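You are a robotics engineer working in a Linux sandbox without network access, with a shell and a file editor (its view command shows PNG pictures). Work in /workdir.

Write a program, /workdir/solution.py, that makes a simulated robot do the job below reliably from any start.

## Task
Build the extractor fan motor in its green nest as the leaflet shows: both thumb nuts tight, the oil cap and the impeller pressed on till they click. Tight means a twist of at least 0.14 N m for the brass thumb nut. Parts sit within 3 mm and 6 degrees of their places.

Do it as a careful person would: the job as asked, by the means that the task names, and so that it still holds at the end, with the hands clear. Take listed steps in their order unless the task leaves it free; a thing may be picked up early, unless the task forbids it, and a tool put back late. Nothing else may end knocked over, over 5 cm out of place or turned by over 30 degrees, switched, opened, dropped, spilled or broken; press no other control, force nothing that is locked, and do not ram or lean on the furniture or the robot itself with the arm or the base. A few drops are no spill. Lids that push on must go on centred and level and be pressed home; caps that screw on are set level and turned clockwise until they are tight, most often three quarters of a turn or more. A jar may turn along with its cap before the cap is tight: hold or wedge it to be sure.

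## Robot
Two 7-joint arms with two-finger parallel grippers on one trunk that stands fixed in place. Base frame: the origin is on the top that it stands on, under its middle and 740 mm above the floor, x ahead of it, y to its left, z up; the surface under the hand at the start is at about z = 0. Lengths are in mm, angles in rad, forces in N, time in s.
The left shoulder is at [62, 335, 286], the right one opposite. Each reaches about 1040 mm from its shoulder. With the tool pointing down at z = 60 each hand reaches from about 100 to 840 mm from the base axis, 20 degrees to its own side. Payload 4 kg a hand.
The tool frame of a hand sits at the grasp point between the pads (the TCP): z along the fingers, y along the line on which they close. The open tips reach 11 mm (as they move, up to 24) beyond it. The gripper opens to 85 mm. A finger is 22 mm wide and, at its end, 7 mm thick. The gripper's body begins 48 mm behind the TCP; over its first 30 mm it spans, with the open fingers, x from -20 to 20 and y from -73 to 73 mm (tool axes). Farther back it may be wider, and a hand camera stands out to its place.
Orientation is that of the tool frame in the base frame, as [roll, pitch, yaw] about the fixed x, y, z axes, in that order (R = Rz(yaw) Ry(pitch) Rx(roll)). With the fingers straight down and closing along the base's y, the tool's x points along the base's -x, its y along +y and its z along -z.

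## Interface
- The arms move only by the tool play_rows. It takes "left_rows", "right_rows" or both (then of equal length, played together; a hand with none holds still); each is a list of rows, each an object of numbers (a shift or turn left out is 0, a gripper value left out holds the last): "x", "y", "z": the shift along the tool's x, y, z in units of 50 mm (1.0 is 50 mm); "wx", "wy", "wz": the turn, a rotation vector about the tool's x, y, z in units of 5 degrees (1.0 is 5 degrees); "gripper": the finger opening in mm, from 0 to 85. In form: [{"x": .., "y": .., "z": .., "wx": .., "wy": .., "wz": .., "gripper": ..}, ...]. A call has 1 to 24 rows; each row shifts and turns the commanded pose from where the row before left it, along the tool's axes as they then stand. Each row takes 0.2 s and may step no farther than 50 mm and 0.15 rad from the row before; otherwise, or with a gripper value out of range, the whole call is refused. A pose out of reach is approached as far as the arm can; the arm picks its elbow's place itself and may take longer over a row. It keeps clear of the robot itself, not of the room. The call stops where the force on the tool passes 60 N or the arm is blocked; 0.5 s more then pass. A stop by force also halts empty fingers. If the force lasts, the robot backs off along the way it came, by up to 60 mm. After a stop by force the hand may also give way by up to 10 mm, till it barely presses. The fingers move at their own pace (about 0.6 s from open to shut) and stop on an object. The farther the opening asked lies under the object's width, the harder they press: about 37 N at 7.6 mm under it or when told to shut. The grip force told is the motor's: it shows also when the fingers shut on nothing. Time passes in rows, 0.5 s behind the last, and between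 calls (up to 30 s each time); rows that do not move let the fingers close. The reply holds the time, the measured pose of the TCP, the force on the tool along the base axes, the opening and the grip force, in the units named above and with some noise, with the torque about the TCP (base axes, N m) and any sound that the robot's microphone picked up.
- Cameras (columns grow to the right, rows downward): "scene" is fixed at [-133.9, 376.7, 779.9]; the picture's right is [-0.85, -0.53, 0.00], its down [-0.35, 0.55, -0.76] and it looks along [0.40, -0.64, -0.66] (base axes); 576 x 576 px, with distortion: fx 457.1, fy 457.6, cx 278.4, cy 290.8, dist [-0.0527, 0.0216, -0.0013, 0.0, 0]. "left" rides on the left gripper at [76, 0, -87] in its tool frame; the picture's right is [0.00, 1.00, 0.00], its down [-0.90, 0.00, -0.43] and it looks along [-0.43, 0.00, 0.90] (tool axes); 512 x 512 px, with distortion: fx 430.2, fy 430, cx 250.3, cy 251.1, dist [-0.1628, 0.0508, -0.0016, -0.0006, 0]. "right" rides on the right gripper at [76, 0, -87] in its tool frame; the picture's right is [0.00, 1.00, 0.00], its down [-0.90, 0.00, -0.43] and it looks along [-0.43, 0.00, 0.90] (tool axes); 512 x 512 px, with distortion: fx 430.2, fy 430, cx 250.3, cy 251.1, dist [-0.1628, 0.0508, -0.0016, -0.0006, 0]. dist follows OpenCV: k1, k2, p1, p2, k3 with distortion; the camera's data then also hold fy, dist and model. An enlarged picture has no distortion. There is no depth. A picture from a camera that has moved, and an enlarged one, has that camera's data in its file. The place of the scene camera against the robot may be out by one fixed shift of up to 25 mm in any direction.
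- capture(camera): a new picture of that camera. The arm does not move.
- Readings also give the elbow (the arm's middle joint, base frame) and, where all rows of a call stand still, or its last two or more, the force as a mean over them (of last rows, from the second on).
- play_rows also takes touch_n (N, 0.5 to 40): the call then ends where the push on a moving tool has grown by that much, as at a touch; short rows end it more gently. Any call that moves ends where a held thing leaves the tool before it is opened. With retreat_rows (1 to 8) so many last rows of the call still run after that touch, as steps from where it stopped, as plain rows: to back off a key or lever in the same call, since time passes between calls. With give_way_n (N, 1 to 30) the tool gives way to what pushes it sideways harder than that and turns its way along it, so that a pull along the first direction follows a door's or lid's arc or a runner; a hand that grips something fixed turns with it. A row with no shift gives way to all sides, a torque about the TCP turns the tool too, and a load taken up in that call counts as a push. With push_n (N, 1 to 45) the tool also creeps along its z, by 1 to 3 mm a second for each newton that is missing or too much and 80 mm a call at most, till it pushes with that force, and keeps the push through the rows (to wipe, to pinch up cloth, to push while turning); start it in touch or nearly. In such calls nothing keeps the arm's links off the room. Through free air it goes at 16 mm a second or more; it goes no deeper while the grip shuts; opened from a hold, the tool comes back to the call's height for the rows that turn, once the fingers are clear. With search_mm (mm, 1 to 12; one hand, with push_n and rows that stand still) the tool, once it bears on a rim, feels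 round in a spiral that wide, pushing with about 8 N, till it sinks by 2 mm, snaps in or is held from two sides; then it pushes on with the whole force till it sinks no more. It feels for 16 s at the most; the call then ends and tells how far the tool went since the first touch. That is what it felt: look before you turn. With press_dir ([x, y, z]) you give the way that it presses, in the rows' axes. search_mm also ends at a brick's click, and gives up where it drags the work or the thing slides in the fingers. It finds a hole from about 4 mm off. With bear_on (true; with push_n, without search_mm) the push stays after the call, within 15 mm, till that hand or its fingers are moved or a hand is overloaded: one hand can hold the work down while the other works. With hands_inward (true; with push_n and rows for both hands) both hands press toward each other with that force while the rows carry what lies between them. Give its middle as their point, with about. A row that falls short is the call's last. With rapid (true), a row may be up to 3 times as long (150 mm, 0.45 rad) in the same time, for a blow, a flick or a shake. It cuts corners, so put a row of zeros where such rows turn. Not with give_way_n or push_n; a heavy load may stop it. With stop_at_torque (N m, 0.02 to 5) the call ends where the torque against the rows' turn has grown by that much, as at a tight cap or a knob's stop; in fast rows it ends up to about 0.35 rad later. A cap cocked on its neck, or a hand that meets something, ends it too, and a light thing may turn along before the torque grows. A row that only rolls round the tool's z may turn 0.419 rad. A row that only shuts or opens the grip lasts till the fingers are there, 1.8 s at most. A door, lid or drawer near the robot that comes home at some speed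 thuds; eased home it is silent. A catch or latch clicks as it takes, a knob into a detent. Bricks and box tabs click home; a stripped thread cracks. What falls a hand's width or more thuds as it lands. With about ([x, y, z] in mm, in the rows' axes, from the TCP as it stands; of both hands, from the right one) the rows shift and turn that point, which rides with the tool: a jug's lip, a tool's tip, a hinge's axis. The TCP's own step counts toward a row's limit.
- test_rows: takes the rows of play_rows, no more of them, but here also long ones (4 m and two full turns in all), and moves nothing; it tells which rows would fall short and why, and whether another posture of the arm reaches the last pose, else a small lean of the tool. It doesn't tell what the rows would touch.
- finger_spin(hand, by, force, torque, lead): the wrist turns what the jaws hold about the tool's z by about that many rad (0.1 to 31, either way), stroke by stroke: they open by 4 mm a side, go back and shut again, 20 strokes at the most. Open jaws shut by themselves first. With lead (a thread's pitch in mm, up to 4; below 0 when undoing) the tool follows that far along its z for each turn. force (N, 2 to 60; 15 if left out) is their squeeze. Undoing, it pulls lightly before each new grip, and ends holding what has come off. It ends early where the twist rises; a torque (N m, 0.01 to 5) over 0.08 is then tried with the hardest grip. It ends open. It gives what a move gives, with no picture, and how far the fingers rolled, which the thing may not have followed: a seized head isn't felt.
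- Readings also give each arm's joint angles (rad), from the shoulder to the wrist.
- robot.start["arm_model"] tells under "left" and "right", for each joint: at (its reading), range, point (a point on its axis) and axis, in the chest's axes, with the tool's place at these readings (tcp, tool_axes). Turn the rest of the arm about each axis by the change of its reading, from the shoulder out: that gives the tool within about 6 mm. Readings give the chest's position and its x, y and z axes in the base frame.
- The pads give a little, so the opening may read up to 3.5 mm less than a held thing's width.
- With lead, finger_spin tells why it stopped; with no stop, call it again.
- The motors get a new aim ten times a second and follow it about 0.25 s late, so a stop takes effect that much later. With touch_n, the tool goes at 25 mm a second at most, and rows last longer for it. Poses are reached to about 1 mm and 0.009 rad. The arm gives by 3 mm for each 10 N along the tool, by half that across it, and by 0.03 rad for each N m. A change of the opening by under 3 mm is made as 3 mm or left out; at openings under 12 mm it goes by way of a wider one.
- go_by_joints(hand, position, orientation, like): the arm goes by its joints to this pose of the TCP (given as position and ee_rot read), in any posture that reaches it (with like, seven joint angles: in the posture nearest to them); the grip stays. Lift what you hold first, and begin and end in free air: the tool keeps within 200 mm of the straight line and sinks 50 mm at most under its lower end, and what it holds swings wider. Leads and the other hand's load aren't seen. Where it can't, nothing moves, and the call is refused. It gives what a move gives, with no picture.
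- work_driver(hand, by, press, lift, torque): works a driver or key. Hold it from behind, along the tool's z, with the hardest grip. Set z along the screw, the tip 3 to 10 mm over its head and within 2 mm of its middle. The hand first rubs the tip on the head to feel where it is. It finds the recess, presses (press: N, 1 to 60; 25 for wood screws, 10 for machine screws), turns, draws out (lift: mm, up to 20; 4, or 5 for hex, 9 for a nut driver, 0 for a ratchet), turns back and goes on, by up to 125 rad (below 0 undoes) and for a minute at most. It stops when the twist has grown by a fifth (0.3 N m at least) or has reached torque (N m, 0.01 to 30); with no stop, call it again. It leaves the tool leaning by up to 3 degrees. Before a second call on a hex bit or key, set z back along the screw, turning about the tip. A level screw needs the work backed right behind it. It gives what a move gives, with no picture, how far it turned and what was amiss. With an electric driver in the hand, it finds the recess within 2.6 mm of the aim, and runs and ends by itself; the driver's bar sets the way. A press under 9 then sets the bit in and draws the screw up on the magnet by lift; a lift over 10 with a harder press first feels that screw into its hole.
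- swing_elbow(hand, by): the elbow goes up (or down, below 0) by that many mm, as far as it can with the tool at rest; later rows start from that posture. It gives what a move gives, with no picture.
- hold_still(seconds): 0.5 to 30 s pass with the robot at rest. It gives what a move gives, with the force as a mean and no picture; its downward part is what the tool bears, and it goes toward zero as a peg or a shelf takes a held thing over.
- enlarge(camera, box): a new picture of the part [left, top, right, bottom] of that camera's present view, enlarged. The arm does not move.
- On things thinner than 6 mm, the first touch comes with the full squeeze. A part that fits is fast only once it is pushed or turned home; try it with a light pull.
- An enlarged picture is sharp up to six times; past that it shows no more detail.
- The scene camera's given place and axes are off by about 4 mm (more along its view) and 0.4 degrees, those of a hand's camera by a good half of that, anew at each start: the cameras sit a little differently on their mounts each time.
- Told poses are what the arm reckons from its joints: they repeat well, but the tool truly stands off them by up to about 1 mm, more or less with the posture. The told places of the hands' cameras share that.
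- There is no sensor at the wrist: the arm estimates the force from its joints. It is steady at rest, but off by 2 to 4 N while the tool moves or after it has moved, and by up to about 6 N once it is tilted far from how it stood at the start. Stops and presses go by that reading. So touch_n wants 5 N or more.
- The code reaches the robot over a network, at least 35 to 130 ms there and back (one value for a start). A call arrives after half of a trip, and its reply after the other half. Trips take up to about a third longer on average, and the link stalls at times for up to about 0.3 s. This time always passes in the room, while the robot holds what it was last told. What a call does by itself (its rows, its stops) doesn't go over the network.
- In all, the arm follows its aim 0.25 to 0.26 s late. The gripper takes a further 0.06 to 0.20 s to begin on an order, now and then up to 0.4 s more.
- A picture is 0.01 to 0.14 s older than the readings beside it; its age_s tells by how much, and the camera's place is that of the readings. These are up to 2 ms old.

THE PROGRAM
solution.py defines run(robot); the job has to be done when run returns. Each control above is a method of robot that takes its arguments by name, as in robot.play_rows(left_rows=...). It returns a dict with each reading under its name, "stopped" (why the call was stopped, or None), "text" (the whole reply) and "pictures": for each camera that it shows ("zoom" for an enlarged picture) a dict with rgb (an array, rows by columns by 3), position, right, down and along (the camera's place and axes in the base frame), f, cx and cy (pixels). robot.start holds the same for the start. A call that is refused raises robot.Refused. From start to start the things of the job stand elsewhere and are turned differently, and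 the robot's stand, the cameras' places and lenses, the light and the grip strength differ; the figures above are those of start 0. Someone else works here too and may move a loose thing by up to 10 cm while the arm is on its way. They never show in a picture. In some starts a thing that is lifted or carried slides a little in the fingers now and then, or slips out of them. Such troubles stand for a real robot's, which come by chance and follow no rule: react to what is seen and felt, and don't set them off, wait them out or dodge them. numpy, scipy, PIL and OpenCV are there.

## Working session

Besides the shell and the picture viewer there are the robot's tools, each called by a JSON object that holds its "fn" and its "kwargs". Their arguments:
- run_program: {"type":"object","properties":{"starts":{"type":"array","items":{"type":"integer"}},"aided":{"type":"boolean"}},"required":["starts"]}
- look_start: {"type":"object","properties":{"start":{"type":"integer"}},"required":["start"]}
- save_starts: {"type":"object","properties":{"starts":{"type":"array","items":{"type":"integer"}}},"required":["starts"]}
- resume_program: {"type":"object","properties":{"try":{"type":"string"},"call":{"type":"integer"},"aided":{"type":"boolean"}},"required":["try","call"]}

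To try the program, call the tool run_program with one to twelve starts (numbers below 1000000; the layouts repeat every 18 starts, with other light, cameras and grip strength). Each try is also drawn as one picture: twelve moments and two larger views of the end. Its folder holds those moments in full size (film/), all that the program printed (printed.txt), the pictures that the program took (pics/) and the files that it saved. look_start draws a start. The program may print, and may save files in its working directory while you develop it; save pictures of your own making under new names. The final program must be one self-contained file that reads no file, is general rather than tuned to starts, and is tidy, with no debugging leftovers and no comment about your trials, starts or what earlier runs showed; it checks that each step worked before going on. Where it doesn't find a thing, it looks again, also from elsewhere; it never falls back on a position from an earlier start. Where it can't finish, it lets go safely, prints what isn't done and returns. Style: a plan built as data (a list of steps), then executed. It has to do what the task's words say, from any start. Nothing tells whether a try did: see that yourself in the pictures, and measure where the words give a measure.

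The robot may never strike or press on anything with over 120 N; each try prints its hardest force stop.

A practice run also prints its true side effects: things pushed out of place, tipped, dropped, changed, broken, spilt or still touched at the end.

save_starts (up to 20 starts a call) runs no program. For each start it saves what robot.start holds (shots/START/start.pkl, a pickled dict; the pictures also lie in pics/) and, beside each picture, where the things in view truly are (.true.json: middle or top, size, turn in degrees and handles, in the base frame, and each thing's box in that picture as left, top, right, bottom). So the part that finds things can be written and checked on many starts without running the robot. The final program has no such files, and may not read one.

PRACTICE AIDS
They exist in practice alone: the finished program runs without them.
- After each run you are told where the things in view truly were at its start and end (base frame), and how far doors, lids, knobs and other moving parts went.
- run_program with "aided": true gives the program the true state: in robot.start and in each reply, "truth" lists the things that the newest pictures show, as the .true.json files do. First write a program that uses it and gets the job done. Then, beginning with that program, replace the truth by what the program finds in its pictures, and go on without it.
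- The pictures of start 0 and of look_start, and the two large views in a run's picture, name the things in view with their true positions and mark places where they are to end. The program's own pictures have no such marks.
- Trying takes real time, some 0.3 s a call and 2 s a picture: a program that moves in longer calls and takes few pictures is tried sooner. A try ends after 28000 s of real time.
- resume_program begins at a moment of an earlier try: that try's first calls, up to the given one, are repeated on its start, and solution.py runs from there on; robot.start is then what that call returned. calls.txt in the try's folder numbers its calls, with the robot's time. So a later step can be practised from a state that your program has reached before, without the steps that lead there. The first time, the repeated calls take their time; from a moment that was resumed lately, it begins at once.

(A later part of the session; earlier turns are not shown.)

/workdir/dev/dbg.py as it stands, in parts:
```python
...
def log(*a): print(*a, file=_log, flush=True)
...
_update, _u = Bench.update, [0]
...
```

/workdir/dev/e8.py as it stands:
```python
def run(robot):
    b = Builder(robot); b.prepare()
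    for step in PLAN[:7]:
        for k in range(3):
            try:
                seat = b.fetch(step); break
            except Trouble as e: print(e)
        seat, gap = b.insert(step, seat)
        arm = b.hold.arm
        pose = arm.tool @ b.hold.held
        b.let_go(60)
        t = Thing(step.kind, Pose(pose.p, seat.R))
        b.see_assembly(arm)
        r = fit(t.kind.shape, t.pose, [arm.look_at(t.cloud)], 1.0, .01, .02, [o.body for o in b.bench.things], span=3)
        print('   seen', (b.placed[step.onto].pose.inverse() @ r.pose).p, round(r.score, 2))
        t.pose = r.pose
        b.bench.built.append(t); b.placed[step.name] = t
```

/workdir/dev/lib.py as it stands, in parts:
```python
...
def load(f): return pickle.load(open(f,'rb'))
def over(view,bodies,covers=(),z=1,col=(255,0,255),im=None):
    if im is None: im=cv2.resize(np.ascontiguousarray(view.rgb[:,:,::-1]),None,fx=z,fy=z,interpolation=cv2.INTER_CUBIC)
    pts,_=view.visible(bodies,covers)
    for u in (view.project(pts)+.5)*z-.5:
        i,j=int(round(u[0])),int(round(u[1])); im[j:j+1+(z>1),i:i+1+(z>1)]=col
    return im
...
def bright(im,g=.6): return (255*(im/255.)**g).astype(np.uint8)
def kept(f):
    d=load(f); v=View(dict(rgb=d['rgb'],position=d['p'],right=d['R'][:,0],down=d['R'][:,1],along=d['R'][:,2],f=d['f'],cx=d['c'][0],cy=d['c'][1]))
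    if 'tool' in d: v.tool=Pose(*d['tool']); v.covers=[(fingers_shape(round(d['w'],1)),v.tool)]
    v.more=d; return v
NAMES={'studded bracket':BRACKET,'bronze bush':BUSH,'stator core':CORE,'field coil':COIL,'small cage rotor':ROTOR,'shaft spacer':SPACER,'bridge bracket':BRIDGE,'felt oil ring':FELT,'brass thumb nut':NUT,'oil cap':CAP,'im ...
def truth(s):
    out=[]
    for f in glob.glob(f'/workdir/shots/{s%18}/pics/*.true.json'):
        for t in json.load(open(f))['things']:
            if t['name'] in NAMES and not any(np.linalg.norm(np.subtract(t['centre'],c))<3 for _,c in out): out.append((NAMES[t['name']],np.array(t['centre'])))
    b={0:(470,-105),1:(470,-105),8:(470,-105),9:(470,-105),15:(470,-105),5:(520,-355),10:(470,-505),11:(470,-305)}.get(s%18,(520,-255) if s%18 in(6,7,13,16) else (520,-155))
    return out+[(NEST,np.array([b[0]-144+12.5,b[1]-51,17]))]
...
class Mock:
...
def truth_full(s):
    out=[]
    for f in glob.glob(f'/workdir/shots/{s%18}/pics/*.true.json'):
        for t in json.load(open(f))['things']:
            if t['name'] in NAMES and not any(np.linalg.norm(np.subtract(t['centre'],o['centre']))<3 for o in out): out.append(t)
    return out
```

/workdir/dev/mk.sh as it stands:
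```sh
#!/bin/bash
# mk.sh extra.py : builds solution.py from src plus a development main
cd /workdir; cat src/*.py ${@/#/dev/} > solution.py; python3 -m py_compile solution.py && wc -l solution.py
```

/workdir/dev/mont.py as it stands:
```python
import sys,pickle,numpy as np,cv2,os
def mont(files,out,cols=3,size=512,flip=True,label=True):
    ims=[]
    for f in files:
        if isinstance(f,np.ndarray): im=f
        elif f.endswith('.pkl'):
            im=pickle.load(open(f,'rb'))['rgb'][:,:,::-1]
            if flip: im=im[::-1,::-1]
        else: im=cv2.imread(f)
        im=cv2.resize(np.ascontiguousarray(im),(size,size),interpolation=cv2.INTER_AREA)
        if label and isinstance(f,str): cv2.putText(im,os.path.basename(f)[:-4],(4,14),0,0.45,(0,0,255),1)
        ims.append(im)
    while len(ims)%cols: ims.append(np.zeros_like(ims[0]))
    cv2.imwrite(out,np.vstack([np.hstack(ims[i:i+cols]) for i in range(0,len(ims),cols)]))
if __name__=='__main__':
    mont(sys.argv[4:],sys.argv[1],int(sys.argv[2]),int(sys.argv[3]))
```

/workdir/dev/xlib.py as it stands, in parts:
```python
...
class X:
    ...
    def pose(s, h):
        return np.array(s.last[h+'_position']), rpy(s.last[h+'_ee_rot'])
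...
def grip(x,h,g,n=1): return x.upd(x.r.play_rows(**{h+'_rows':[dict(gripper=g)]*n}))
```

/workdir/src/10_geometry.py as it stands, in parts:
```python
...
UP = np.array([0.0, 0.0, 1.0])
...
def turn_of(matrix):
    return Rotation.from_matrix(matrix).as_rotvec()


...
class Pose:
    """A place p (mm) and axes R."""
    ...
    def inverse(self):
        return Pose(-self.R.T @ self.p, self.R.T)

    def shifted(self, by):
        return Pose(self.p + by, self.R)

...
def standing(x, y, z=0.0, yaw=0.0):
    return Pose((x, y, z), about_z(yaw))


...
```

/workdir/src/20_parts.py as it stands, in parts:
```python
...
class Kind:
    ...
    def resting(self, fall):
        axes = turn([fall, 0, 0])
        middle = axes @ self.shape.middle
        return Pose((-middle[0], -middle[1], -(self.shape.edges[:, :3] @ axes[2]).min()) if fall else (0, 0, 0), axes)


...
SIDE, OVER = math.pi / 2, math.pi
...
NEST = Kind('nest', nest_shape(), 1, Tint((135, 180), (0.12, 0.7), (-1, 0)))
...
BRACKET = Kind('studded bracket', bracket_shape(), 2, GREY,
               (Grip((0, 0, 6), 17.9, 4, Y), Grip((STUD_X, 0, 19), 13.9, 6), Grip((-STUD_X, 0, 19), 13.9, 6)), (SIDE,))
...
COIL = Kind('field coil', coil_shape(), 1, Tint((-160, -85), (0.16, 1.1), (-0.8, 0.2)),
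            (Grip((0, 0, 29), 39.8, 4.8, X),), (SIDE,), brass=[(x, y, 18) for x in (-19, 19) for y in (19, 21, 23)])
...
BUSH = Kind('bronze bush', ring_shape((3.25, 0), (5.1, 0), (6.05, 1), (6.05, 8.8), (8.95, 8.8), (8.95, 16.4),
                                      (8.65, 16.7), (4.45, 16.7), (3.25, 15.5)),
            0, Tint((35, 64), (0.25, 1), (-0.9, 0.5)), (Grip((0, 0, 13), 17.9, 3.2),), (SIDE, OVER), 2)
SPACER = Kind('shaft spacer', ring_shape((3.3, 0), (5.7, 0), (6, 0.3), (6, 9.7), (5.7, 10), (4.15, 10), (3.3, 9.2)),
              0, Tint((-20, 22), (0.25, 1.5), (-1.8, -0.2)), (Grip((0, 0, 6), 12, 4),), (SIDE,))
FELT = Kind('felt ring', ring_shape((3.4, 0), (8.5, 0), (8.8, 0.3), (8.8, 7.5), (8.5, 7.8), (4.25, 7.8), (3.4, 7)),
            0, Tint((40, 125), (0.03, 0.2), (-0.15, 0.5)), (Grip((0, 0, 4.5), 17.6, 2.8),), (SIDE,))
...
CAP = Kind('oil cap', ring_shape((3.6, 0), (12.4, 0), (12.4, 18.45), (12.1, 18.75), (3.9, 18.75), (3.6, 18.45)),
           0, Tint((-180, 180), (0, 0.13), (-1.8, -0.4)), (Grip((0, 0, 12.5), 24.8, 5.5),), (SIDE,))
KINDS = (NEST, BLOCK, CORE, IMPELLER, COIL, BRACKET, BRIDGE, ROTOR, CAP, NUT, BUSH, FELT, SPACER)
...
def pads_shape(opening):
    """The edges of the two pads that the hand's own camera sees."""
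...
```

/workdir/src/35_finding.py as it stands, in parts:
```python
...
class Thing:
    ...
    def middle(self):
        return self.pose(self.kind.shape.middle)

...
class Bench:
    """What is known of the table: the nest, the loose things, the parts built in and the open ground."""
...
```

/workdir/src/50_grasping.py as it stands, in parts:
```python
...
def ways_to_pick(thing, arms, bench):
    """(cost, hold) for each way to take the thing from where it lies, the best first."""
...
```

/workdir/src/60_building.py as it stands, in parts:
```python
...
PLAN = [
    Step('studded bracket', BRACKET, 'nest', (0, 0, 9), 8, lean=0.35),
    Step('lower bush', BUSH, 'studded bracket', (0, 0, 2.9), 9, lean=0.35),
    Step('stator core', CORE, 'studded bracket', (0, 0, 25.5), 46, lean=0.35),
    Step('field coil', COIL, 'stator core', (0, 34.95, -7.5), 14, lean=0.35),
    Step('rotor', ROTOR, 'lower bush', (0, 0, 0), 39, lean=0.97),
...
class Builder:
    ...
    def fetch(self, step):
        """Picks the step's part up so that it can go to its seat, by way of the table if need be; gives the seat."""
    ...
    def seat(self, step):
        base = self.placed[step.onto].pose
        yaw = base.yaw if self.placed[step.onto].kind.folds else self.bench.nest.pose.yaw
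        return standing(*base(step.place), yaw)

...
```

```bash
cd /workdir && cat >> dev/lib.py <<'EOF'
def true_builder(s):
    b=Builder(Mock(s)); B=b.bench
    for o in truth_full(s):
        k=NAMES[o['name']]; rest=k.resting(SIDE if o['tilt']>45 else 0); P=standing(0,0,0,math.radians(o['yaw']))@rest
        P=P.shifted([*(np.array(o['centre'])-P(k.shape.middle))[:2],0]); B.loose.append(Thing(k,P))
    c=[c for k,c in truth(s) if k is NEST][0]
    B.nest=Thing(NEST,standing(c[0]-12.5,c[1],0,-math.pi/2)); b.placed['nest']=B.nest
    B.used=np.array([t.middle[:2] for t in B.things])
    g=B.ground; B.open=(g[...,0]>-20)&(g[...,0]<c[0]+225)&(g[...,1]<160)&(abs(g[...,1]-(c[1]-250))>8)
    unknown=(~B.open).astype(np.uint8); depth=cv2.distanceTransform(unknown,cv2.DIST_L2,5)*B.CELL
    tops=(g+np.clip(1.6*depth,22,290)[...,None]*UP)[::2,::2]; B.heaps=tops[(depth[::2,::2]>0)&(depth[::2,::2]<220)]
    return b
def dry_run(b,verbose=True):
    out=[]
    def pick(thing,hold):
        b.bench.loose.remove(thing); b.hold=hold; out.append(f'{hold.arm.side[0]}{math.degrees(hold.lean):.0f}'+('' if hold.grip is hold.kind.grips[0] else '*'))
    def lay_down(pose):
        b.bench.loose.append(Thing(b.hold.kind,pose)); b.hold=None; out.append('>')
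    b.pick,b.lay_down=pick,lay_down
    def locate(kind): return [t for t in b.bench.loose if t.kind is kind]
    b.locate=locate
    for step in PLAN:
        out.append(' '+step.name.split()[-1][:4]+':'); t0=time.time()
        try: seat=b.fetch(step)
        except (Trouble,IndexError) as e: out.append('FAIL'); seat=b.seat(step)
        if time.time()-t0>4: out.append(f'({time.time()-t0:.0f}s)')
        t=Thing(step.kind,seat); b.bench.built.append(t); b.placed[step.name]=t; b.hold=None
    return ''.join(out)
EOF
cat > dev/t15.py <<'EOF'
from lib import *
for s in map(int,sys.argv[1:]):
    print(s,dry_run(true_builder(s)),flush=True)
EOF
cd dev && (python3 t15.py 0 1 2 3 4 5 6 7 8 > /tmp/a.txt 2>&1 & python3 t15.py 9 10 11 12 13 14 15 16 17 > /tmp/b.txt 2>&1; wait; cat /tmp/a.txt /tmp/b.txt)
```

```text
0  brac:r0 bush:r0 core:r0 coil:FAIL(13s) roto:r0 spac:r0 brac:r18 nut:l0 nut:r0 bush:r0 ring:r0 cap:l0 impe:r0
1  brac:r10* bush:r0 core:r10 coil:FAIL(34s) roto:r0 spac:r26>r0 brac:r0 nut:l0 nut:r26>r0 bush:r18>r0 ring:r35>r0 cap:r0 impe:r0
2  brac:l18* bush:r0 core:r0 coil:FAIL(22s) roto:r0 spac:r0 brac:r0 nut:r0 nut:r18>r0 bush:r0 ring:r0 cap:r10>r0 impe:r0
3  brac:r0* bush:r10 core:r0 coil:FAIL(7s) roto:r0 spac:r0 brac:r35>r0 nut:r0 nut:r26>r0 bush:r0 ring:r0 cap:r0 impe:r0
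4  brac:l10* bush:r0 core:r0 coil:FAIL(50s) roto:r0 spac:l0 brac:r0* nut:r0 nut:r18>r0 bush:r0 ring:r0 cap:r0 impe:r0
5  brac:r0* bush:r0 core:r18*>r0 coil:FAIL(20s) roto:r0 spac:r0 brac:r0 nut:r35>r0 nut:r10>r0 bush:r18>r0(5s) ring:r0 cap:r26>r0 impe:r0
6  brac:r0 bush:l10 core:r0 coil:FAIL(11s) roto:r0 spac:r35>r0(6s) brac:r0 nut:r0 nut:r0 bush:r35>r0 ring:r0 cap:r35>r0 impe:r0
7  brac:r0 bush:l10 core:r0 coil:FAIL(48s) roto:r0 spac:r0 brac:r10 nut:r0 nut:l0 bush:r35>r0 ring:r0 cap:FAIL impe:r0
8  brac:r0 bush:r0 core:r35>r0 coil:FAIL(36s) roto:r0 spac:r0 brac:r18 nut:r0 nut:r0 bush:r0 ring:r0 cap:FAIL(6s) impe:r0
9  brac:r35*>r0(5s) bush:r0 core:r0 coil:FAIL(48s) roto:r10 spac:l0 brac:r0 nut:r0 nut:r35>r0 bush:r0 ring:r0 cap:r26>r0 impe:r0
10  brac:r18* bush:r0 core:r0 coil:FAIL(13s) roto:r0 spac:r0 brac:r0 nut:r0 nut:r0 bush:r26>r0 ring:r10>r0 cap:r0 impe:r0
11  brac:FAIL bush:r0 core:r18 coil:FAIL(23s) roto:r0 spac:r0 brac:l18 nut:r0 nut:r10>r0(4s) bush:FAIL ring:r35>r0(6s) cap:r0 impe:r0
12  brac:r0* bush:r0 core:r0 coil:FAIL(65s) roto:r0 spac:r10>r0 brac:l18* nut:l0 nut:r0 bush:r0 ring:l0 cap:r0 impe:r0
13  brac:r10* bush:r0 core:r0 coil:FAIL(30s) roto:r0 spac:r55>r0(7s) brac:r0 nut:r26>r0(5s) nut:r10>r0(5s) bush:r0 ring:r55>r0(6s) cap:r18>r0 impe:r0
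14  brac:r18* bush:r0 core:r0 coil:FAIL(19s) roto:r10 spac:l0 brac:l10 nut:r0 nut:r0 bush:r0 ring:r0 cap:r0 impe:r0
15  brac:r0 bush:l0 core:r26>r0 coil:FAIL(56s) roto:r0 spac:FAIL(5s) brac:l18 nut:r0 nut:r0 bush:r0 ring:r0(4s) cap:r26>r0 impe:r0
16  brac:r0 bush:r0 core:r35>r0 coil:FAIL(20s) roto:r0 spac:r0 brac:r10 nut:r0 nut:r0 bush:r0 ring:r0 cap:r26>r0 impe:r0
17  brac:r0 bush:r0 core:r0 coil:FAIL(36s) roto:r0 spac:r0 brac:r18 nut:r0 nut:r26>r0 bush:r10>r0 ring:r0 cap:r35>r0 impe:r0
```

```bash
cd /workdir && sed -i "s/(0, 34.95, -7.5), 14/(0, 34.95, -6.7), 14/" src/60_building.py && cat > dev/t16.py <<'EOF'
from lib import *
for s,k in ((7,CAP),(8,CAP),(11,BRACKET),(11,BUSH),(15,SPACER),(13,FELT),(13,SPACER),(0,COIL)):
    b=true_builder(s); B=b.bench
    for t in B.loose:
        if t.kind is k:
            w=ways_to_pick(t,b.arms,B); d=t.middle-b.arms[0].shoulder
            print(s,k.name,t.middle.round(),round(math.degrees(t.pose.yaw)),'dist',round(np.hypot(*d[:2])),'bearing',round(math.atan2(d[1],d[0]),2),len(w),[(round(float(c),1),h.arm.side[0],round(math.degrees(h.lean)),h.grip.width) for c,h in w[:3]],'near',[(o.kind.name,round(np.linalg.norm((o.middle-t.middle)[:2]))) for o in B.things if o is not t and np.linalg.norm((o.middle-t.middle)[:2])<75])
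EOF
cd dev && python3 t16.py; python3 - <<'EOF'
import pickle
d=pickle.load(open('/workdir/shots/0/start.pkl','rb')); print(d['arm_model']['right'])
EOF
```

```text
8 oil cap [ 265. -185.    9.] -88 dist 251 bearing 0.62 248 [(1.6, 'r', 10, 24.8), (1.9, 'r', 10, 24.8), (1.9, 'r', 10, 24.8)] near [('bridge bracket', 74), ('thumb nut', 60)]
11 bronze bush [ 435. -236.    8.] 114 dist 387 bearing 0.25 307 [(0.6, 'r', 0, 17.9), (0.6, 'r', 0, 17.9), (0.7, 'r', 0, 17.9)] near [('shaft spacer', 60)]
15 shaft spacer [ 258. -157.    5.] 64 dist 263 bearing 0.72 140 [(1.7, 'r', 10, 12), (1.8, 'r', 10, 12), (1.9, 'r', 10, 12)] near [('rotor', 51)]
13 felt ring [ 303. -318.    4.] 24 dist 244 bearing 0.05 180 [(1.8, 'r', 10, 17.6), (2.1, 'r', 10, 17.6), (2.3, 'r', 10, 17.6)] near [('shaft spacer', 39), ('thumb nut', 65), ('oil cap', 65)]
13 shaft spacer [ 307. -279.    5.] 95 dist 252 bearing 0.2 211 [(2.2, 'r', 10, 12), (2.4, 'r', 10, 12), (2.4, 'r', 10, 12)] near [('felt ring', 39)]
0 field coil [  50. -160.   17.] 110 dist 170 bearing 1.63 6 [(3.6, 'r', 35, 39.8), (5.1, 'r', 35, 39.8), (6.3, 'l', 26, 39.8)] near []
{'at': [0.12863, 0.36547, 0.85032, 1.38056, -0.27262, 1.51233, -2.4398], 'range': [[-3.05433, 3.05433], [-2.19911, 2.19911], [-3.05433, 3.05433], [0.03491, 2.53073], [-3.05433, 3.05433], [-2.04204, 2.04204], [-3.05433, 3.05433]], 'point': [[60.0, -330.0, -128.3], [60.7, -335.3, 0.0], [136.1, -332.0, 196.5], [214.5, -317.6, 391.3], [377.2, -447.4, 378.2], [458.0, -515.6, 372.4], [458.6, -515.8, 204.9]], 'axis': [[0.0, 0.0, 1.0], [-0.1284, 0.9917, 0.0], [-0.3544, -0.0459, -0.934], [0.6113, 0.7444, -0.2685], [-0.7618, 0.6454, 0.0549], [0.6464, 0.763, 0.0004], [-0.003, 0.0019, 1.0]], 'slides': [False, False, False, False, False, False, False], 'tcp': [459.0, -516.1, 62.9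], 'tool_axes': [[-1.0, 0.0011, -0.003], [0.0011, 1.0, -0.0019], [0.003, -0.0019, -1.0]]}
```

```bash
cd /workdir/dev && python3 t15.py 17 0 && cd .. && dev/mk.sh dbg.py e8.py
```

```text
17  brac:r0 bush:r0 core:r0 coil:r0 roto:r0 spac:r0 brac:r18 nut:r0 nut:r26>r0 bush:r10>r0 ring:r0 cap:r35>r0 impe:r0
0  brac:r0 bush:r0 core:r0 coil:r35>r0 roto:r0 spac:r0 brac:r18 nut:l0 nut:r0 bush:r0 ring:r0 cap:l0 impe:r0
1469 solution.py
```

{"fn": "run_program", "kwargs": {"starts": [17], "aided": true}}

```text
start 17: the program crashed; ended at 201 s after 146 calls; force stops 0; side effects: none; picture: runs/012_start17/film.png
truly, at the start (base frame, mm): studded bracket middle [210.0, -83.0, 36.0], turned -58.0 degrees; bronze bush middle [390.0, -36.0, 9.0], turned -175.0 degrees; stator core middle [518.0, -49.0, 8.0], turned -24.0 degrees; field coil middle [296.0, 9.0, 17.0], turned -27.0 degrees; small cage rotor middle [493.0, -252.0, 48.0], turned 49.0 degrees; shaft spacer middle [460.0, 29.0, 5.0], turned 73.0 degrees; bridge bracket middle [237.0, -227.0, 14.0], turned -65.0 degrees; bronze bush middle [303.0, -357.0, 9.0], turned 85.0 degrees; felt oil ring middle [373.0, -109.0, 4.0], turned -43.0 degrees; brass thumb nut middle [399.0, -373.0, 10.0], turned 6.0 degrees; brass thumb nut middle [226.0, -332.0, 10.0], turned 74.0 degrees; oil cap middle [169.0, -364.0, 10.0], turned -56.0 degrees; impeller middle [508.0, -347.0, 12.0], turned 96.0 degrees; rotor block middle [520.0, -155.0, 10.0], turned -90.0 degrees; yellow duster middle [521.0, -778.0, 21.0], its own corners [[612.0, -692.0, 1.0], [528.0, -757.0, 2.0], [585.0, -898.0, 1.0], [413.0, -735.0, 1.0]], 25% lying open; domed wire guard middle [405.0, 177.0, 30.0], turned -90.0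 degrees
truly, at the end (base frame, mm): studded bracket middle [355.0, -205.0, 39.0], turned -90.0 degrees; bronze bush middle [390.0, -36.0, 9.0], turned -175.0 degrees; stator core middle [347.0, -205.0, 29.0], turned 90.0 degrees; field coil middle [306.0, -202.0, 17.0], turned 82.0 degrees; small cage rotor middle [467.0, -169.0, 14.0], turned 22.0 degrees; shaft spacer middle [460.0, 29.0, 5.0], turned 73.0 degrees; bridge bracket middle [237.0, -227.0, 14.0], turned -65.0 degrees; bronze bush middle [363.0, -203.0, 22.0], turned -41.0 degrees; felt oil ring middle [373.0, -109.0, 4.0], turned -43.0 degrees; brass thumb nut middle [399.0, -373.0, 10.0], turned 6.0 degrees; brass thumb nut middle [226.0, -332.0, 10.0], turned 74.0 degrees; oil cap middle [169.0, -364.0, 10.0], turned -56.0 degrees; impeller middle [508.0, -347.0, 12.0], turned 96.0 degrees; rotor block middle [520.0, -155.0, 10.0], turned -90.0 degrees; extractor motor leaflet middle [710.0, -186.0, 133.0], turned -90.0 degrees; domed wire guard middle [405.0, 177.0, 30.0], turned -90.0 degrees
studded bracket gap 0.21 force [0.7, 0.8, 1.9] None
   seen [ 0.12 -0.06  8.44] 0.74
lower bush gap 9.02 force [-0.7, 1.6, -0.4] stopped in row 5 (right hand): the force on the tool changed by as much as was asked; the commanded pose now lies on the row's line, as far along as the tool got
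   seen [ 2.5  -1.95  9.95] 0.13
stator core gap 0.37 force [0.5, 0.8, -3.7] stopped in row 21 (right hand): the force on the tool changed by as much as was asked; the commanded pose now lies on the row's line, as far along as the tool got
   seen [ 0.52 -0.6  25.66] 0.78
the fingers do not hold the field coil as they should
the left arm was stopped: stopped in row 1 (left hand): the held thing left the tool; the commanded pose is now the measured one
field coil gap -0.76 force [0.8, 0.1, -0.7] None
   seen [-0.41 33.55 -9.  ] 0.22
Traceback (most recent call last):
  File "solution.py", line 1460, in run
    seat, gap = b.insert(step, seat)
                ~~~~~~~~^^^^^^^^^^^^
  File "solution.py", line 1440, in g
    return f(self, *a, **k)
  File "solution.py", line 1385, in insert
    self.travel(arm, hold.tool_for(seat.raised(step.entry + LOOK_GAP)))
    ~~~~~~~~~~~^^^^^^^^^^^^^^^^^^^^^^^^^^^^^^^^^^^^^^^^^^^^^^^^^^^^^^^^
  File "solution.py", line 1228, in travel
    arm.go(*route, goal, opening=opening)
    ~~~~~~^^^^^^^^^^^^^^^^^^^^^^^^^^^^^^^
  File "solution.py", line 925, in go
    raise Trouble(f'the {self.side} arm was stopped: {reply["stopped"]}')
<run_path>.Trouble: the right arm was stopped: stopped in row 4 (right hand): the held thing left the tool; the commanded pose is now the measured one
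```

```bash
cd /workdir && cat runs/012_start17/log.txt | cut -c1-190 && python3 dev/mont.py tmp/m.png 4 400 runs/012_start17/fit00{1,2,3,4,5,6,7,8,9}.jpg runs/012_start17/fit01{0,1,2}.jpg
```

```text
prepare  [0s]
  update: new  gone [] missing []
pick studded bracket at [207. -83.  38.] tilt 0 right lean 0 w 17.9 open 29.9 [47s]
  fit001 see_closely studded bracket score 0.63 moved [ 1.72 -0.71 -1.03] turned [ 0.02 -0.07  0.07] at [209.13 -83.81   1.11]
  fit002 see_closely studded bracket score 0.64 moved [ 0.08 -0.12 -0.48] turned [-0.07 -0.11  0.01] at [209.28 -83.97   0.63]
insert studded bracket [61s]
  fit003 see_held studded bracket score 0.67 moved [-1.18 -0.65 -0.53] turned [-0.46 -0.1  -0.16] at [ 371.02 -206.13   42.65]
  fit004 see_assembly nest score 0.66 moved [ 1.35 -0.34 -0.75] turned [0.13 0.08 0.01] at [ 373.08 -204.92    1.83]
  fit005 see_assembly nest score 0.65 moved [ 0.11 -0.1   0.21] turned [0.05 0.04 0.04] at [ 373.18 -205.01    2.05]
  fit006 run studded bracket score 0.74 moved [-0.06  0.03 -0.56] turned [-0.28  0.1   0.1 ] at [ 373.15 -205.15   10.49]
pick bronze bush at [ 300. -356.   11.] tilt 0 right lean 10 w 17.9 open 29.9 [75s]
  fit007 see_closely bronze bush score 0.84 moved [ 1.02 -0.76 -0.89] turned [ 0.   -0.01 -3.61] at [ 301.04 -356.65    1.92]
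  fit008 see_closely bronze bush score 0.84 moved [-0.09  0.01 -0.12] turned [ 0.05  0.06 -3.02] at [ 300.95 -356.63    1.81]
insert lower bush [83s]
  fit009 see_held bronze bush score 0.73 moved [-0.76  1.69 -0.53] turned [0.27 0.2  0.  ] at [ 372.5  -202.44   46.01]
  fit010 see_assembly nest score 0.66 moved [-0.14 -0.16 -0.29] turned [-0.03 -0.04  0.05] at [ 373.06 -205.19    1.75]
  t=77.7 stopped: stopped in row 5 (right hand): the force on the tool changed by as much as was asked; the commanded pose now lies on the row's line, as far along as the tool got
  fit011 see_assembly nest score 0.61 moved [ 0.04 -0.2   0.49] turned [ 0.16  0.01 -0.13] at [ 373.1  -205.31    2.24]
  fit012 run bronze bush score 0.13 moved [ 2.32  2.07 -1.48] turned [-0.42  0.23  0.  ] at [ 375.01 -202.94   20.63]
pick stator core at [514. -49.   8.] tilt 0 right lean 0 w 40 open 52 [96s]
  fit013 see_closely stator core score 0.68 moved [0.4  0.6  0.27] turned [ 0.04  0.1  -0.02] at [509.79 -59.43   0.55]
  fit014 see_closely stator core score 0.69 moved [-0.03  0.03 -0.08] turned [0.08 0.17 0.01] at [509.74 -59.39   0.47]
insert stator core [104s]
  fit015 see_held stator core score 0.76 moved [-0.88  1.69 -6.29] turned [-1.07 -0.3  -0.05] at [ 372.07 -203.5    98.84]
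  fit016 see_assembly nest score 0.67 moved [0.05 0.5  0.13] turned [ 0.05 -0.03  0.05] at [ 373.15 -204.8     2.36]
  t=100.1 stopped: stopped in row 21 (right hand): the force on the tool changed by as much as was asked; the commanded pose now lies on the row's line, as far along as the tool got
  fit017 see_assembly nest score 0.35 moved [ 0.28 -0.23 -0.09] turned [-0.13  0.21  0.13] at [ 373.37 -205.1     2.31]
  fit018 run stator core score 0.78 moved [-0.06 -0.23 -0.34] turned [-0.06 -0.34  0.23] at [ 374.06 -204.62   36.41]
pick field coil at [293.   8.  17.] tilt 0 left lean 0 w 39.8 open 51.8 [123s]
  fit019 see_closely field coil score 0.62 moved [ 2.77 -2.81  1.11] turned [ 0.04  0.1  -0.1 ] at [292.96   0.3    1.59]
  fit020 see_closely field coil score 0.62 moved [-0.02 -0.01  0.17] turned [0.11 0.1  0.05] at [292.91   0.32   1.76]
  t=122.1 stopped: stopped in row 1 (left hand): the held thing left the tool; the commanded pose is now the measured one
  update: new [('field coil', [284.0, 3.0, 18.0], 0)] gone [] missing []
pick field coil at [284.   3.  18.] tilt 0 left lean 0 w 39.8 open 51.8 [172s]
  fit021 see_closely field coil score 0.61 moved [ 2.84 -3.14  0.86] turned [ 0.03  0.08 -0.15] at [284.91  -5.7    1.53]
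  fit022 see_closely field coil score 0.62 moved [-0.02 -0.01  0.14] turned [0.06 0.12 0.04] at [284.86  -5.69   1.67]
insert field coil [187s]
  fit023 see_held field coil score 0.51 moved [-2.02 -0.4  -0.29] turned [ 0.16 -1.42 -0.36] at [ 337.93 -205.11   67.4 ]
  fit024 see_assembly nest score 0.62 moved [2.42 0.07 0.25] turned [-0.24 -0.04 -0.34] at [ 375.81 -205.03    2.56]
  fit025 see_assembly nest score 0.31 moved [-0.16  0.32 -0.35] turned [-0.   -0.13 -0.01] at [ 375.69 -204.71    2.18]
  fit026 run field coil score 0.22 moved [ 1.27 -0.03 -1.99] turned [ 0.3  -0.1   0.48] at [ 342.81 -204.6    26.98]
pick rotor at [ 491. -252.   49.] tilt 0 right lean 0 w 6 open 18 [204s]
  fit027 see_closely rotor score 0.74 moved [-0.09 -0.07 -0.53] turned [-0.06  0.1  -1.46] at [ 490.6  -251.66    0.83]
  fit028 see_closely rotor score 0.75 moved [0.07 0.02 0.18] turned [-0.02  0.09  0.07] at [ 490.6  -251.66    1.01]
insert rotor [219s]
  t=200.5 stopped: stopped in row 4 (right hand): the held thing left the tool; the commanded pose is now the measured one
```

View /workdir/tmp/m.png

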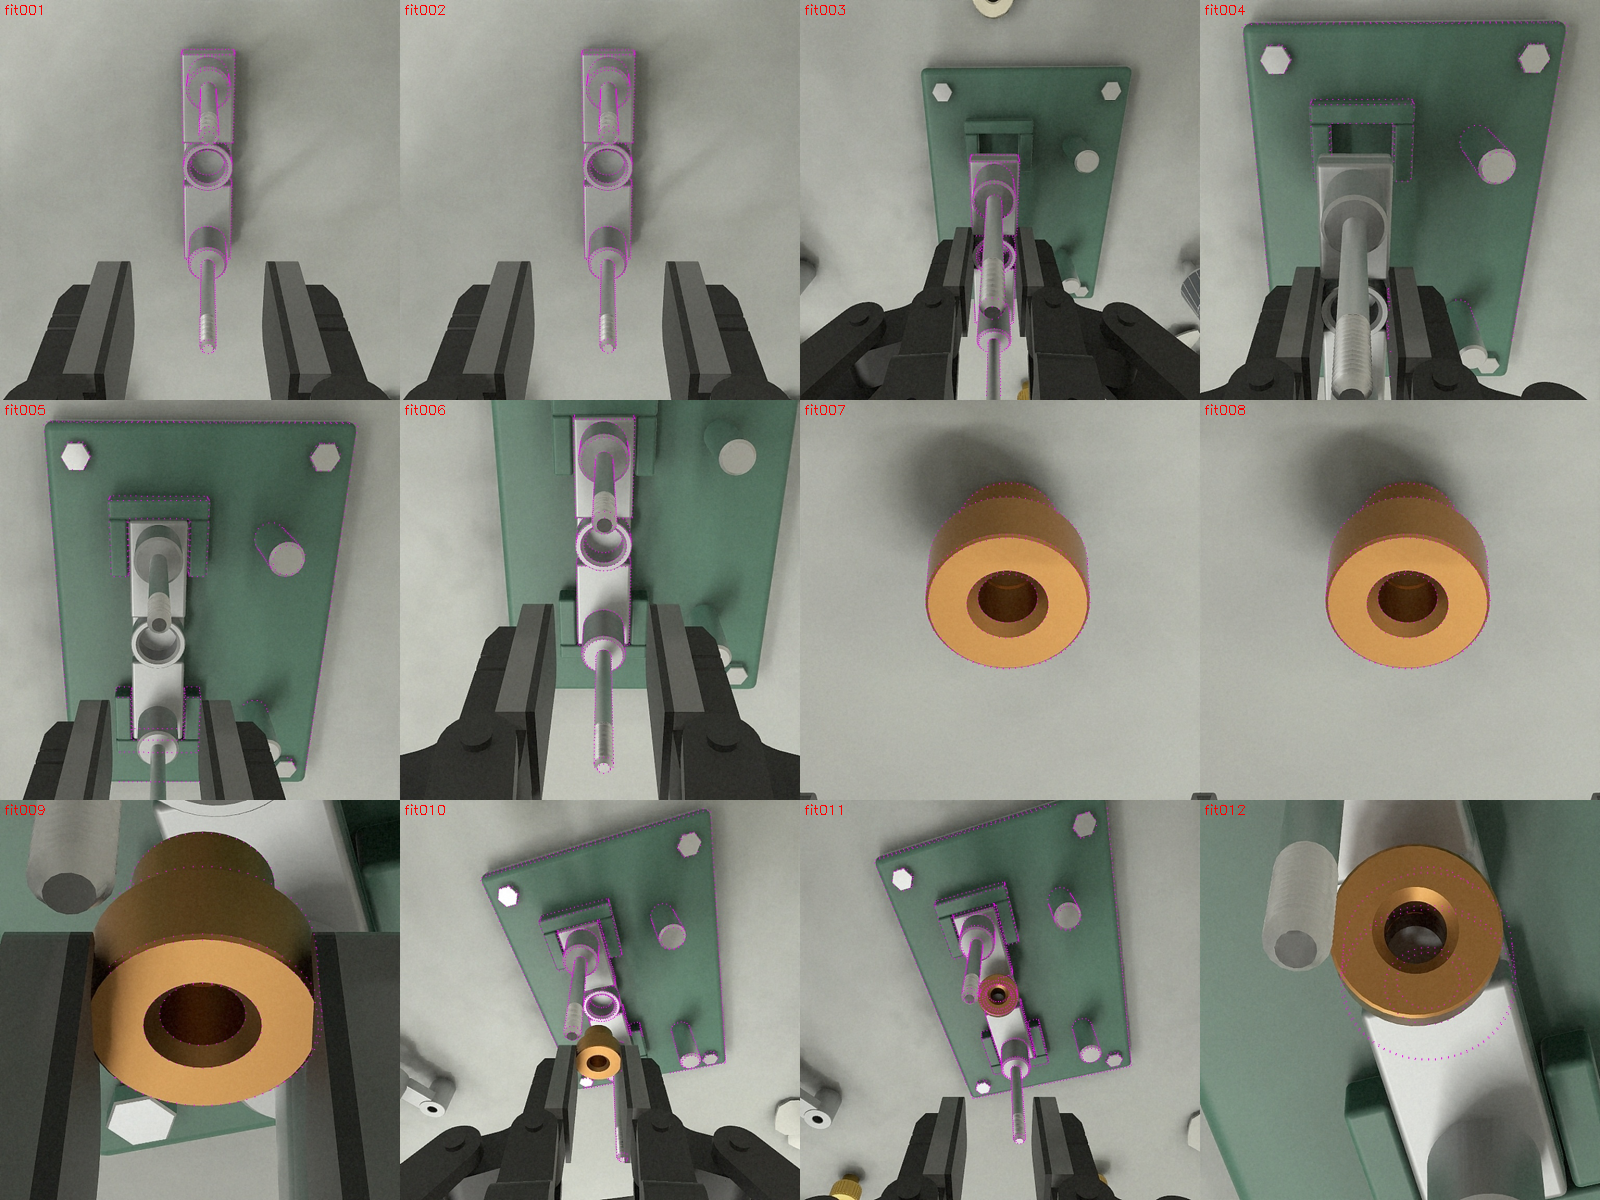

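```bash
cd /workdir/dev && cat > t17.py <<'EOF'
from lib import *
K={k.name:k for k in KINDS}
ims=[]
for n in (3,9,15,23):
    v=kept(f'/workdir/runs/012_start17/fit{n:03d}.pkl'); d=v.more; T=v.tool
    a,b=T.inverse()@Pose(*d['start']),T.inverse()@Pose(*d['end'])
    print(n,d['bodies'][0][0],'w',d['w'],'start',a.p,'end',b.p,'turn',np.degrees(turn_of(b.R@a.R.T)),'cam',(T.inverse()@v.camera).p)
    v.covers=[]
    im=over(v,[(pads_shape(d['w']),T)],z=2,col=(0,255,0)); im=over(v,[(K[d['bodies'][0][0]].shape,Pose(*d['end']))],z=2,im=im); ims.append(bright(im,.7))
mont(ims,'/workdir/tmp/m.png',2,760)
EOF
python3 t17.py; grep -n "" ../runs/012_start17/calls.txt | sed -n '48,146p' | awk '{printf "%s %s %s; ",$1,$2,$4}' | sed 's/[0-9]*://g' | cut -c1-2500
```

```text
3 studded bracket w 18.0 start [ 0.    0.   26.22] end [-0.94 -1.12 26.75] turn [-0.1  -0.46  0.16] cam [ 74.15  -0.48 -83.85]
9 bronze bush w 17.3 start [ 4.88 -0.   33.82] end [ 6.42 -1.2  34.09] turn [ 0.26  0.21 -0.05] cam [ 73.95  -0.38 -83.63]
15 stator core w 40.1 start [-0.    0.   25.53] end [ 1.51 -0.82 31.76] turn [-0.3  -1.07  0.06] cam [ 74.22  -0.23 -84.12]
23 field coil w 40.3 start [ 0.   -0.   46.76] end [-1.61  0.38 46.89] turn [0.15 1.42 0.36] cam [ 76.14  -2.43 -88.64]
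48 61.0 play_rows; 49 61.1 enlarge; 50 61.2 enlarge; 51 66.1 play_rows; 52 66.2 enlarge; 53 67.1 play_rows; 54 69.2 play_rows; 55 70.2 play_rows; 56 71.4 play_rows; 57 74.9 play_rows; 58 75.0 enlarge; 59 75.1 enlarge; 60 76.1 play_rows; 61 77.7 play_rows; 62 78.8 play_rows; 63 80.1 play_rows; 64 80.2 enlarge; 65 80.4 enlarge; 66 84.4 play_rows; 67 84.5 enlarge; 68 85.4 play_rows; 69 87.5 play_rows; 70 88.5 play_rows; 71 89.7 play_rows; 72 93.9 play_rows; 73 93.9 enlarge; 74 94.0 enlarge; 75 95.1 play_rows; 76 100.1 play_rows; 77 101.2 play_rows; 78 102.6 play_rows; 79 102.7 enlarge; 80 102.8 enlarge; 81 108.5 play_rows; 82 109.2 play_rows; 83 110.1 play_rows; 84 114.9 play_rows; 85 115.7 play_rows; 86 115.8 enlarge; 87 116.7 play_rows; 88 119.0 play_rows; 89 120.5 play_rows; 90 121.7 play_rows; 91 122.1 play_rows; 92 127.2 play_rows; 93 129.0 play_rows; 94 129.1 enlarge; 95 129.2 enlarge; 96 131.7 play_rows; 97 131.8 enlarge; 98 131.8 enlarge; 99 134.0 play_rows; 100 134.1 enlarge; 101 134.1 enlarge; 102 136.3 play_rows; 103 136.4 enlarge; 104 136.4 enlarge; 105 139.2 play_rows; 106 139.9 play_rows; 107 140.0 enlarge; 108 140.1 enlarge; 109 142.4 play_rows; 110 142.5 enlarge; 111 142.5 enlarge; 112 144.9 play_rows; 113 145.0 enlarge; 114 145.1 enlarge; 115 147.0 play_rows; 116 147.9 swing_elbow; 117 147.9 enlarge; 118 148.0 enlarge; 119 155.7 play_rows; 120 156.5 play_rows; 121 161.2 play_rows; 122 162.0 play_rows; 123 162.0 enlarge; 124 162.9 play_rows; 125 165.1 play_rows; 126 166.7 play_rows; 127 167.9 play_rows; 128 172.4 play_rows; 129 173.6 swing_elbow; 130 173.7 enlarge; 131 173.8 enlarge; 132 174.9 play_rows; 133 177.1 play_rows; 134 178.3 play_rows; 135 179.7 play_rows; 136 179.8 enlarge; 137 180.0 enlarge; 138 187.4 play_rows; 139 188.9 play_rows; 140 193.2 play_rows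; 141 193.3 enlarge; 142 194.2 play_rows; 143 197.0 play_rows; 144 198.2 play_rows; 145 199.3 play_rows; 146 200.5 play_rows; 
```

View /workdir/tmp/m.png

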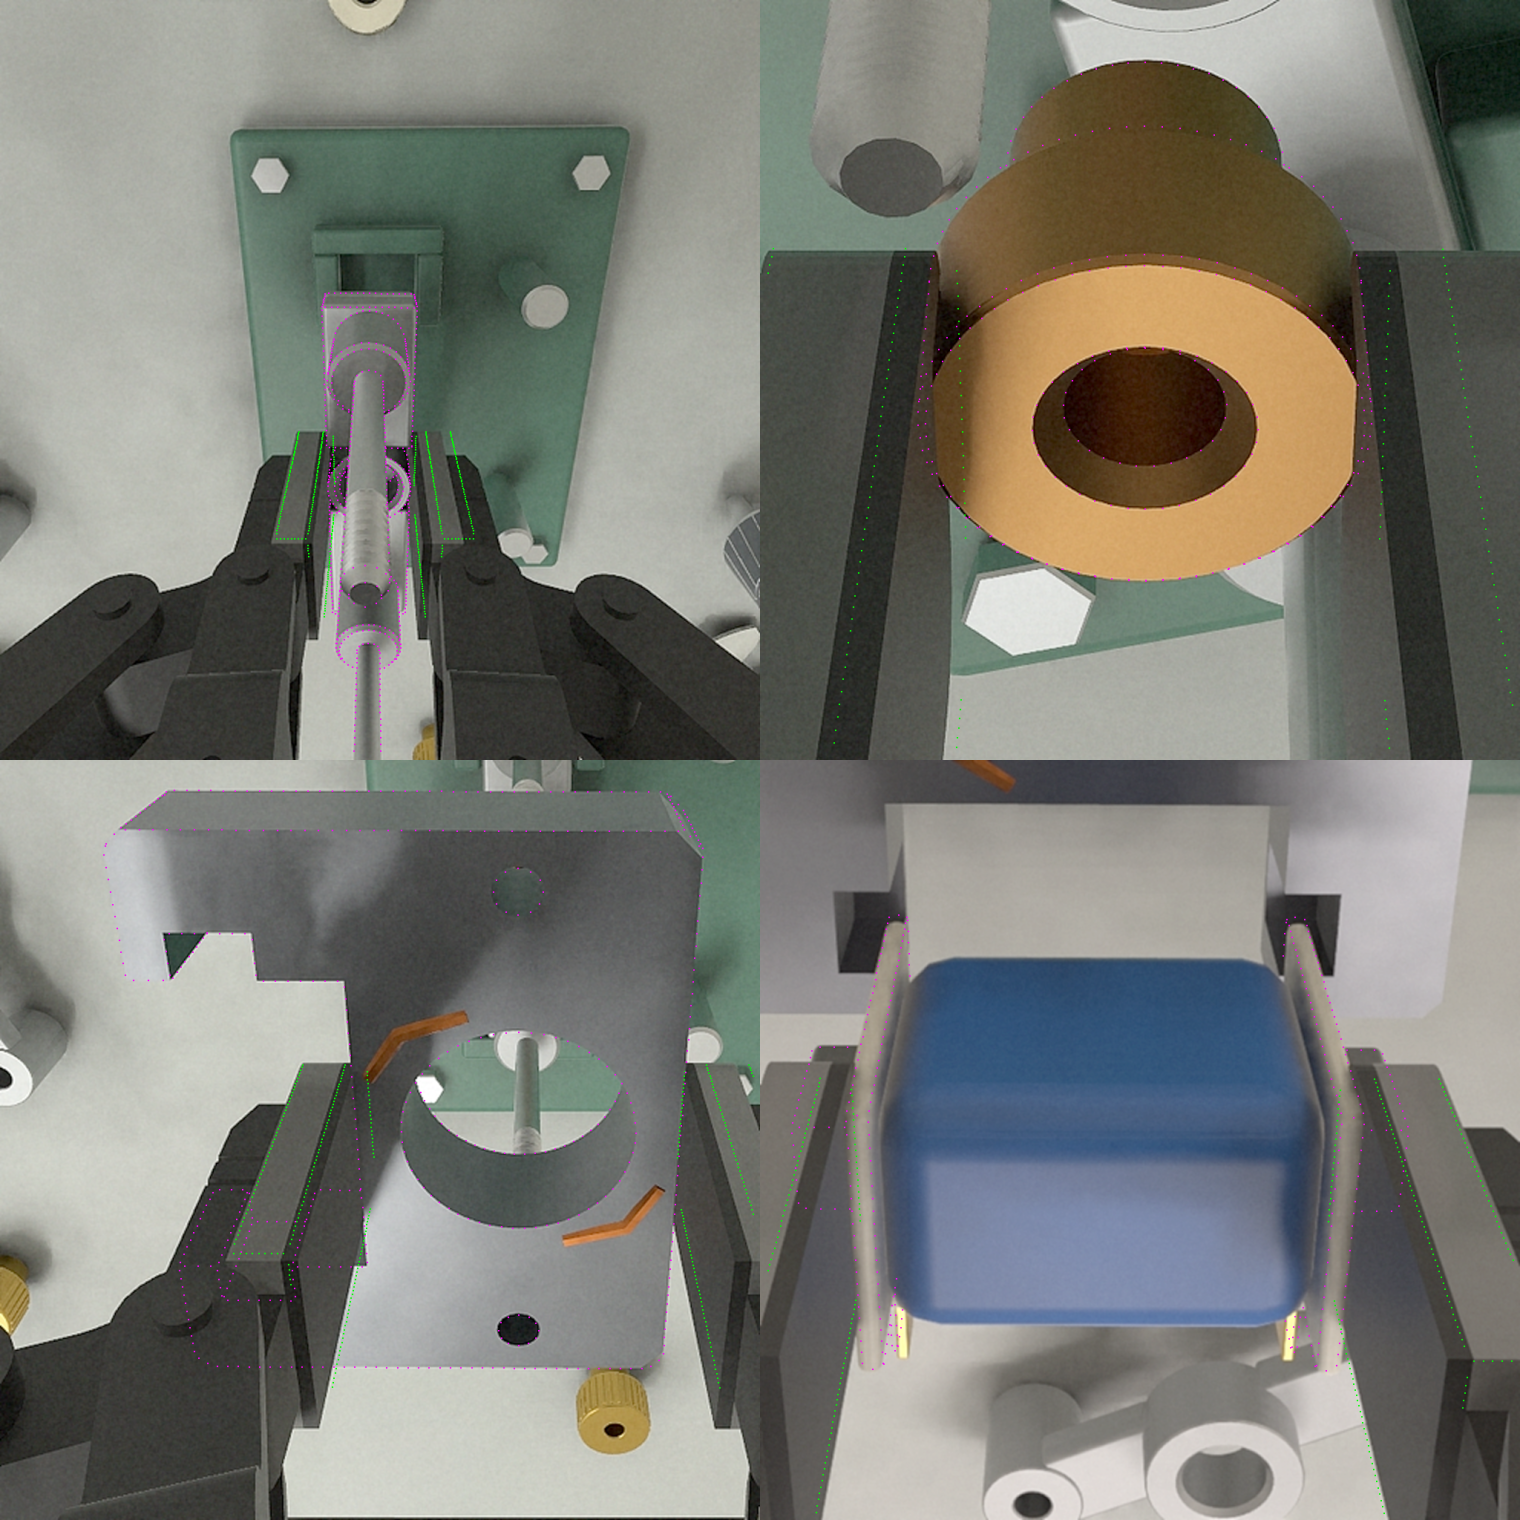

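```bash
cd /workdir && cat >> dev/dbg.py <<'EOF'

def _named():
    g = globals(); out = {}
    for k in KINDS:
        out[('kind', k.name)] = k
        for i, x in enumerate(k.grips): out[('grip', k.name, i)] = x
    for s in PLAN: out[('step', s.name)] = s
    for n, c in g.items():
        if isinstance(c, type) and c.__module__ == Pose.__module__: out[('class', n)] = c
    return out
class _Counted:
    def __init__(self, robot, n=0): self._r, self._n = robot, n
    def __getattr__(self, name):
        f = getattr(self._r, name)
        if not callable(f) or isinstance(f, type): return f
        def g(*a, **k):
            r = f(*a, **k); self._n += 1; return r
        return g
def checkpoint(b, note=''):
    robot = b.arms[0].robot; ids = {id(v): k for k, v in _named().items()}; ids[id(robot)] = ('robot',)
    class P(pickle.Pickler):
        def persistent_id(self, o): return ids.get(id(o))
    ground, b.bench.ground = b.bench.ground, None
    with open(f'state{robot._n}.pkl', 'wb') as f: P(f).dump(b)
    b.bench.ground = ground
    log(f'#### checkpoint {robot._n} {note}')
def restore(robot, path):
    robot = _Counted(robot, int(path.split('state')[-1][:-4])); names = _named(); names[('robot',)] = robot
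    class U(pickle.Unpickler):
        def persistent_load(self, k): return names[k]
    b = U(open(path, 'rb')).load(); b.bench.ground = Bench([]).ground; _u[0] = 1
    return b
EOF
cat > dev/e9.py <<'EOF'
def run(robot):
    rows=[{}]*3
    r=robot.start; print(r['right_position'], sorted(r.keys()))
    import os; print(os.getcwd(), os.path.exists('/workdir/runs/012_start17/log.txt'))
    for k in range(1):
        r=robot.play_rows(right_rows=[{}]*6,push_n=10,search_mm=3,press_dir=[0,0,1]); print(r['text'])
    r=robot.hold_still(seconds=1); print(r['right_position'],r['right_ft_force'])
    r=robot.enlarge(camera='right',box=[130,200,370,440])
EOF
dev/mk.sh dbg.py e9.py
```

```text
1492 solution.py
```

{"fn": "resume_program", "kwargs": {"try": "012_start17", "call": 61, "aided": true}}

```text
start 17: the program ran to its end; ended at 85 s after 3 calls; force stops 0; side effects: pole bush is still touched; picture: runs/013_start17/film.png
truly, at the start (base frame, mm): studded bracket middle [210.0, -83.0, 36.0], turned -58.0 degrees; bronze bush middle [390.0, -36.0, 9.0], turned -175.0 degrees; stator core middle [518.0, -49.0, 8.0], turned -24.0 degrees; field coil middle [296.0, 9.0, 17.0], turned -27.0 degrees; small cage rotor middle [493.0, -252.0, 48.0], turned 49.0 degrees; shaft spacer middle [460.0, 29.0, 5.0], turned 73.0 degrees; bridge bracket middle [237.0, -227.0, 14.0], turned -65.0 degrees; bronze bush middle [303.0, -357.0, 9.0], turned 85.0 degrees; felt oil ring middle [373.0, -109.0, 4.0], turned -43.0 degrees; brass thumb nut middle [399.0, -373.0, 10.0], turned 6.0 degrees; brass thumb nut middle [226.0, -332.0, 10.0], turned 74.0 degrees; oil cap middle [169.0, -364.0, 10.0], turned -56.0 degrees; impeller middle [508.0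, -347.0, 12.0], turned 96.0 degrees; rotor block middle [520.0, -155.0, 10.0], turned -90.0 degrees; yellow duster middle [521.0, -778.0, 21.0], its own corners [[612.0, -692.0, 1.0], [528.0, -757.0, 2.0], [585.0, -898.0, 1.0], [413.0, -735.0, 1.0]], 25% lying open; domed wire guard middle [405.0, 177.0, 30.0], turned -90.0 degrees
truly, at the end (base frame, mm): studded bracket middle [375.0, -205.0, 46.0], turned -90.0 degrees; bronze bush middle [390.0, -36.0, 9.0], turned -175.0 degrees; stator core middle [518.0, -49.0, 8.0], turned -24.0 degrees; field coil middle [296.0, 9.0, 17.0], turned -27.0 degrees; small cage rotor middle [493.0, -252.0, 48.0], turned 49.0 degrees; shaft spacer middle [460.0, 29.0, 5.0], turned 73.0 degrees; bridge bracket middle [237.0, -227.0, 14.0], turned -65.0 degrees; bronze bush middle [375.0, -205.0, 22.0], turned 165.0 degrees; felt oil ring middle [373.0, -109.0, 4.0], turned -43.0 degrees; brass thumb nut middle [399.0, -373.0, 10.0], turned 6.0 degrees; brass thumb nut middle [226.0, -332.0, 10.0], turned 74.0 degrees; oil cap middle [169.0, -364.0, 10.0], turned -56.0 degrees; impeller middle [508.0, -347.0, 12.0], turned 96.0 degrees; rotor block middle [520.0, -155.0, 10.0], turned -90.0 degrees; extractor motor leaflet middle [710.0, -186.0, 133.0], turned -90.0 degrees; centre cap middle [250.0, 120.0, 10.0], turned -90.0 degrees
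[373.7, -205.7, 56.9] ['arm_model', 'chest axes', 'chest position', 'left_ee_rot', 'left_elbow', 'left_ft_force', 'left_ft_torque', 'left_grip_width', 'left_gripper_force', 'left_joint angles', 'left_position', 'pictures', "right joints allow a turn about the tool's z of", 'right_ee_rot', 'right_elbow', 'right_ft_force', 'right_ft_torque', 'right_grip_width', 'right_gripper_force', 'right_joint angles', 'right_position', 'stopped', 'stopped in row 5 (right hand)', 't', 'text', 'truth']
/workdir/runs/013_start17 True
t: 83.5
left_position: [354.6, 389.4, 350.4]
left_ee_rot: [-3.14, 0.0, 0.197]
left_ft_force: [1.6, -0.3, -0.4]
left_mean force: [1.55, -0.28, -0.37]
left_ft_torque: [0.11, 0.25, -0.01]
left_grip_width: 85.2
left_gripper_force: 0.1
left_joint angles: [0.461, -0.051, 0.634, 1.761, 0.033, 1.422, -0.031]
left_elbow: [46.9, 344.0, 705.9]
right_position: [373.5, -205.1, 47.5]
right_ee_rot: [3.122, 0.164, 1.305]
right_ft_force: [0.5, 0.8, -1.1]
right_mean force: [-0.81, 3.37, 6.35]
right_ft_torque: [-0.33, 0.1, -0.08]
right_grip_width: 17.3
right_gripper_force: 26.6
right_joint angles: [0.471, 0.585, -0.035, 2.115, 0.284, 0.562, 0.557]
right_elbow: [269.0, -229.9, 637.0]
right joints allow a turn about the tool's z of: [5.061, -3.316]
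the right tool went since the first touch: [-0.4, 0.6, -8.9]
chest position: [-0.2, 0.2, 285.9]
chest axes: [[1.0, 0.0, 0.0], [0.0, 1.0, 0.0], [0.0, 0.0, 1.0]]
stopped in row 6 (right hand): it sank and bears again, or is held from two sides; the commanded pose is now the measured one
[373.6, -205.1, 47.7] [0.4, 0.9, -1.2]
```

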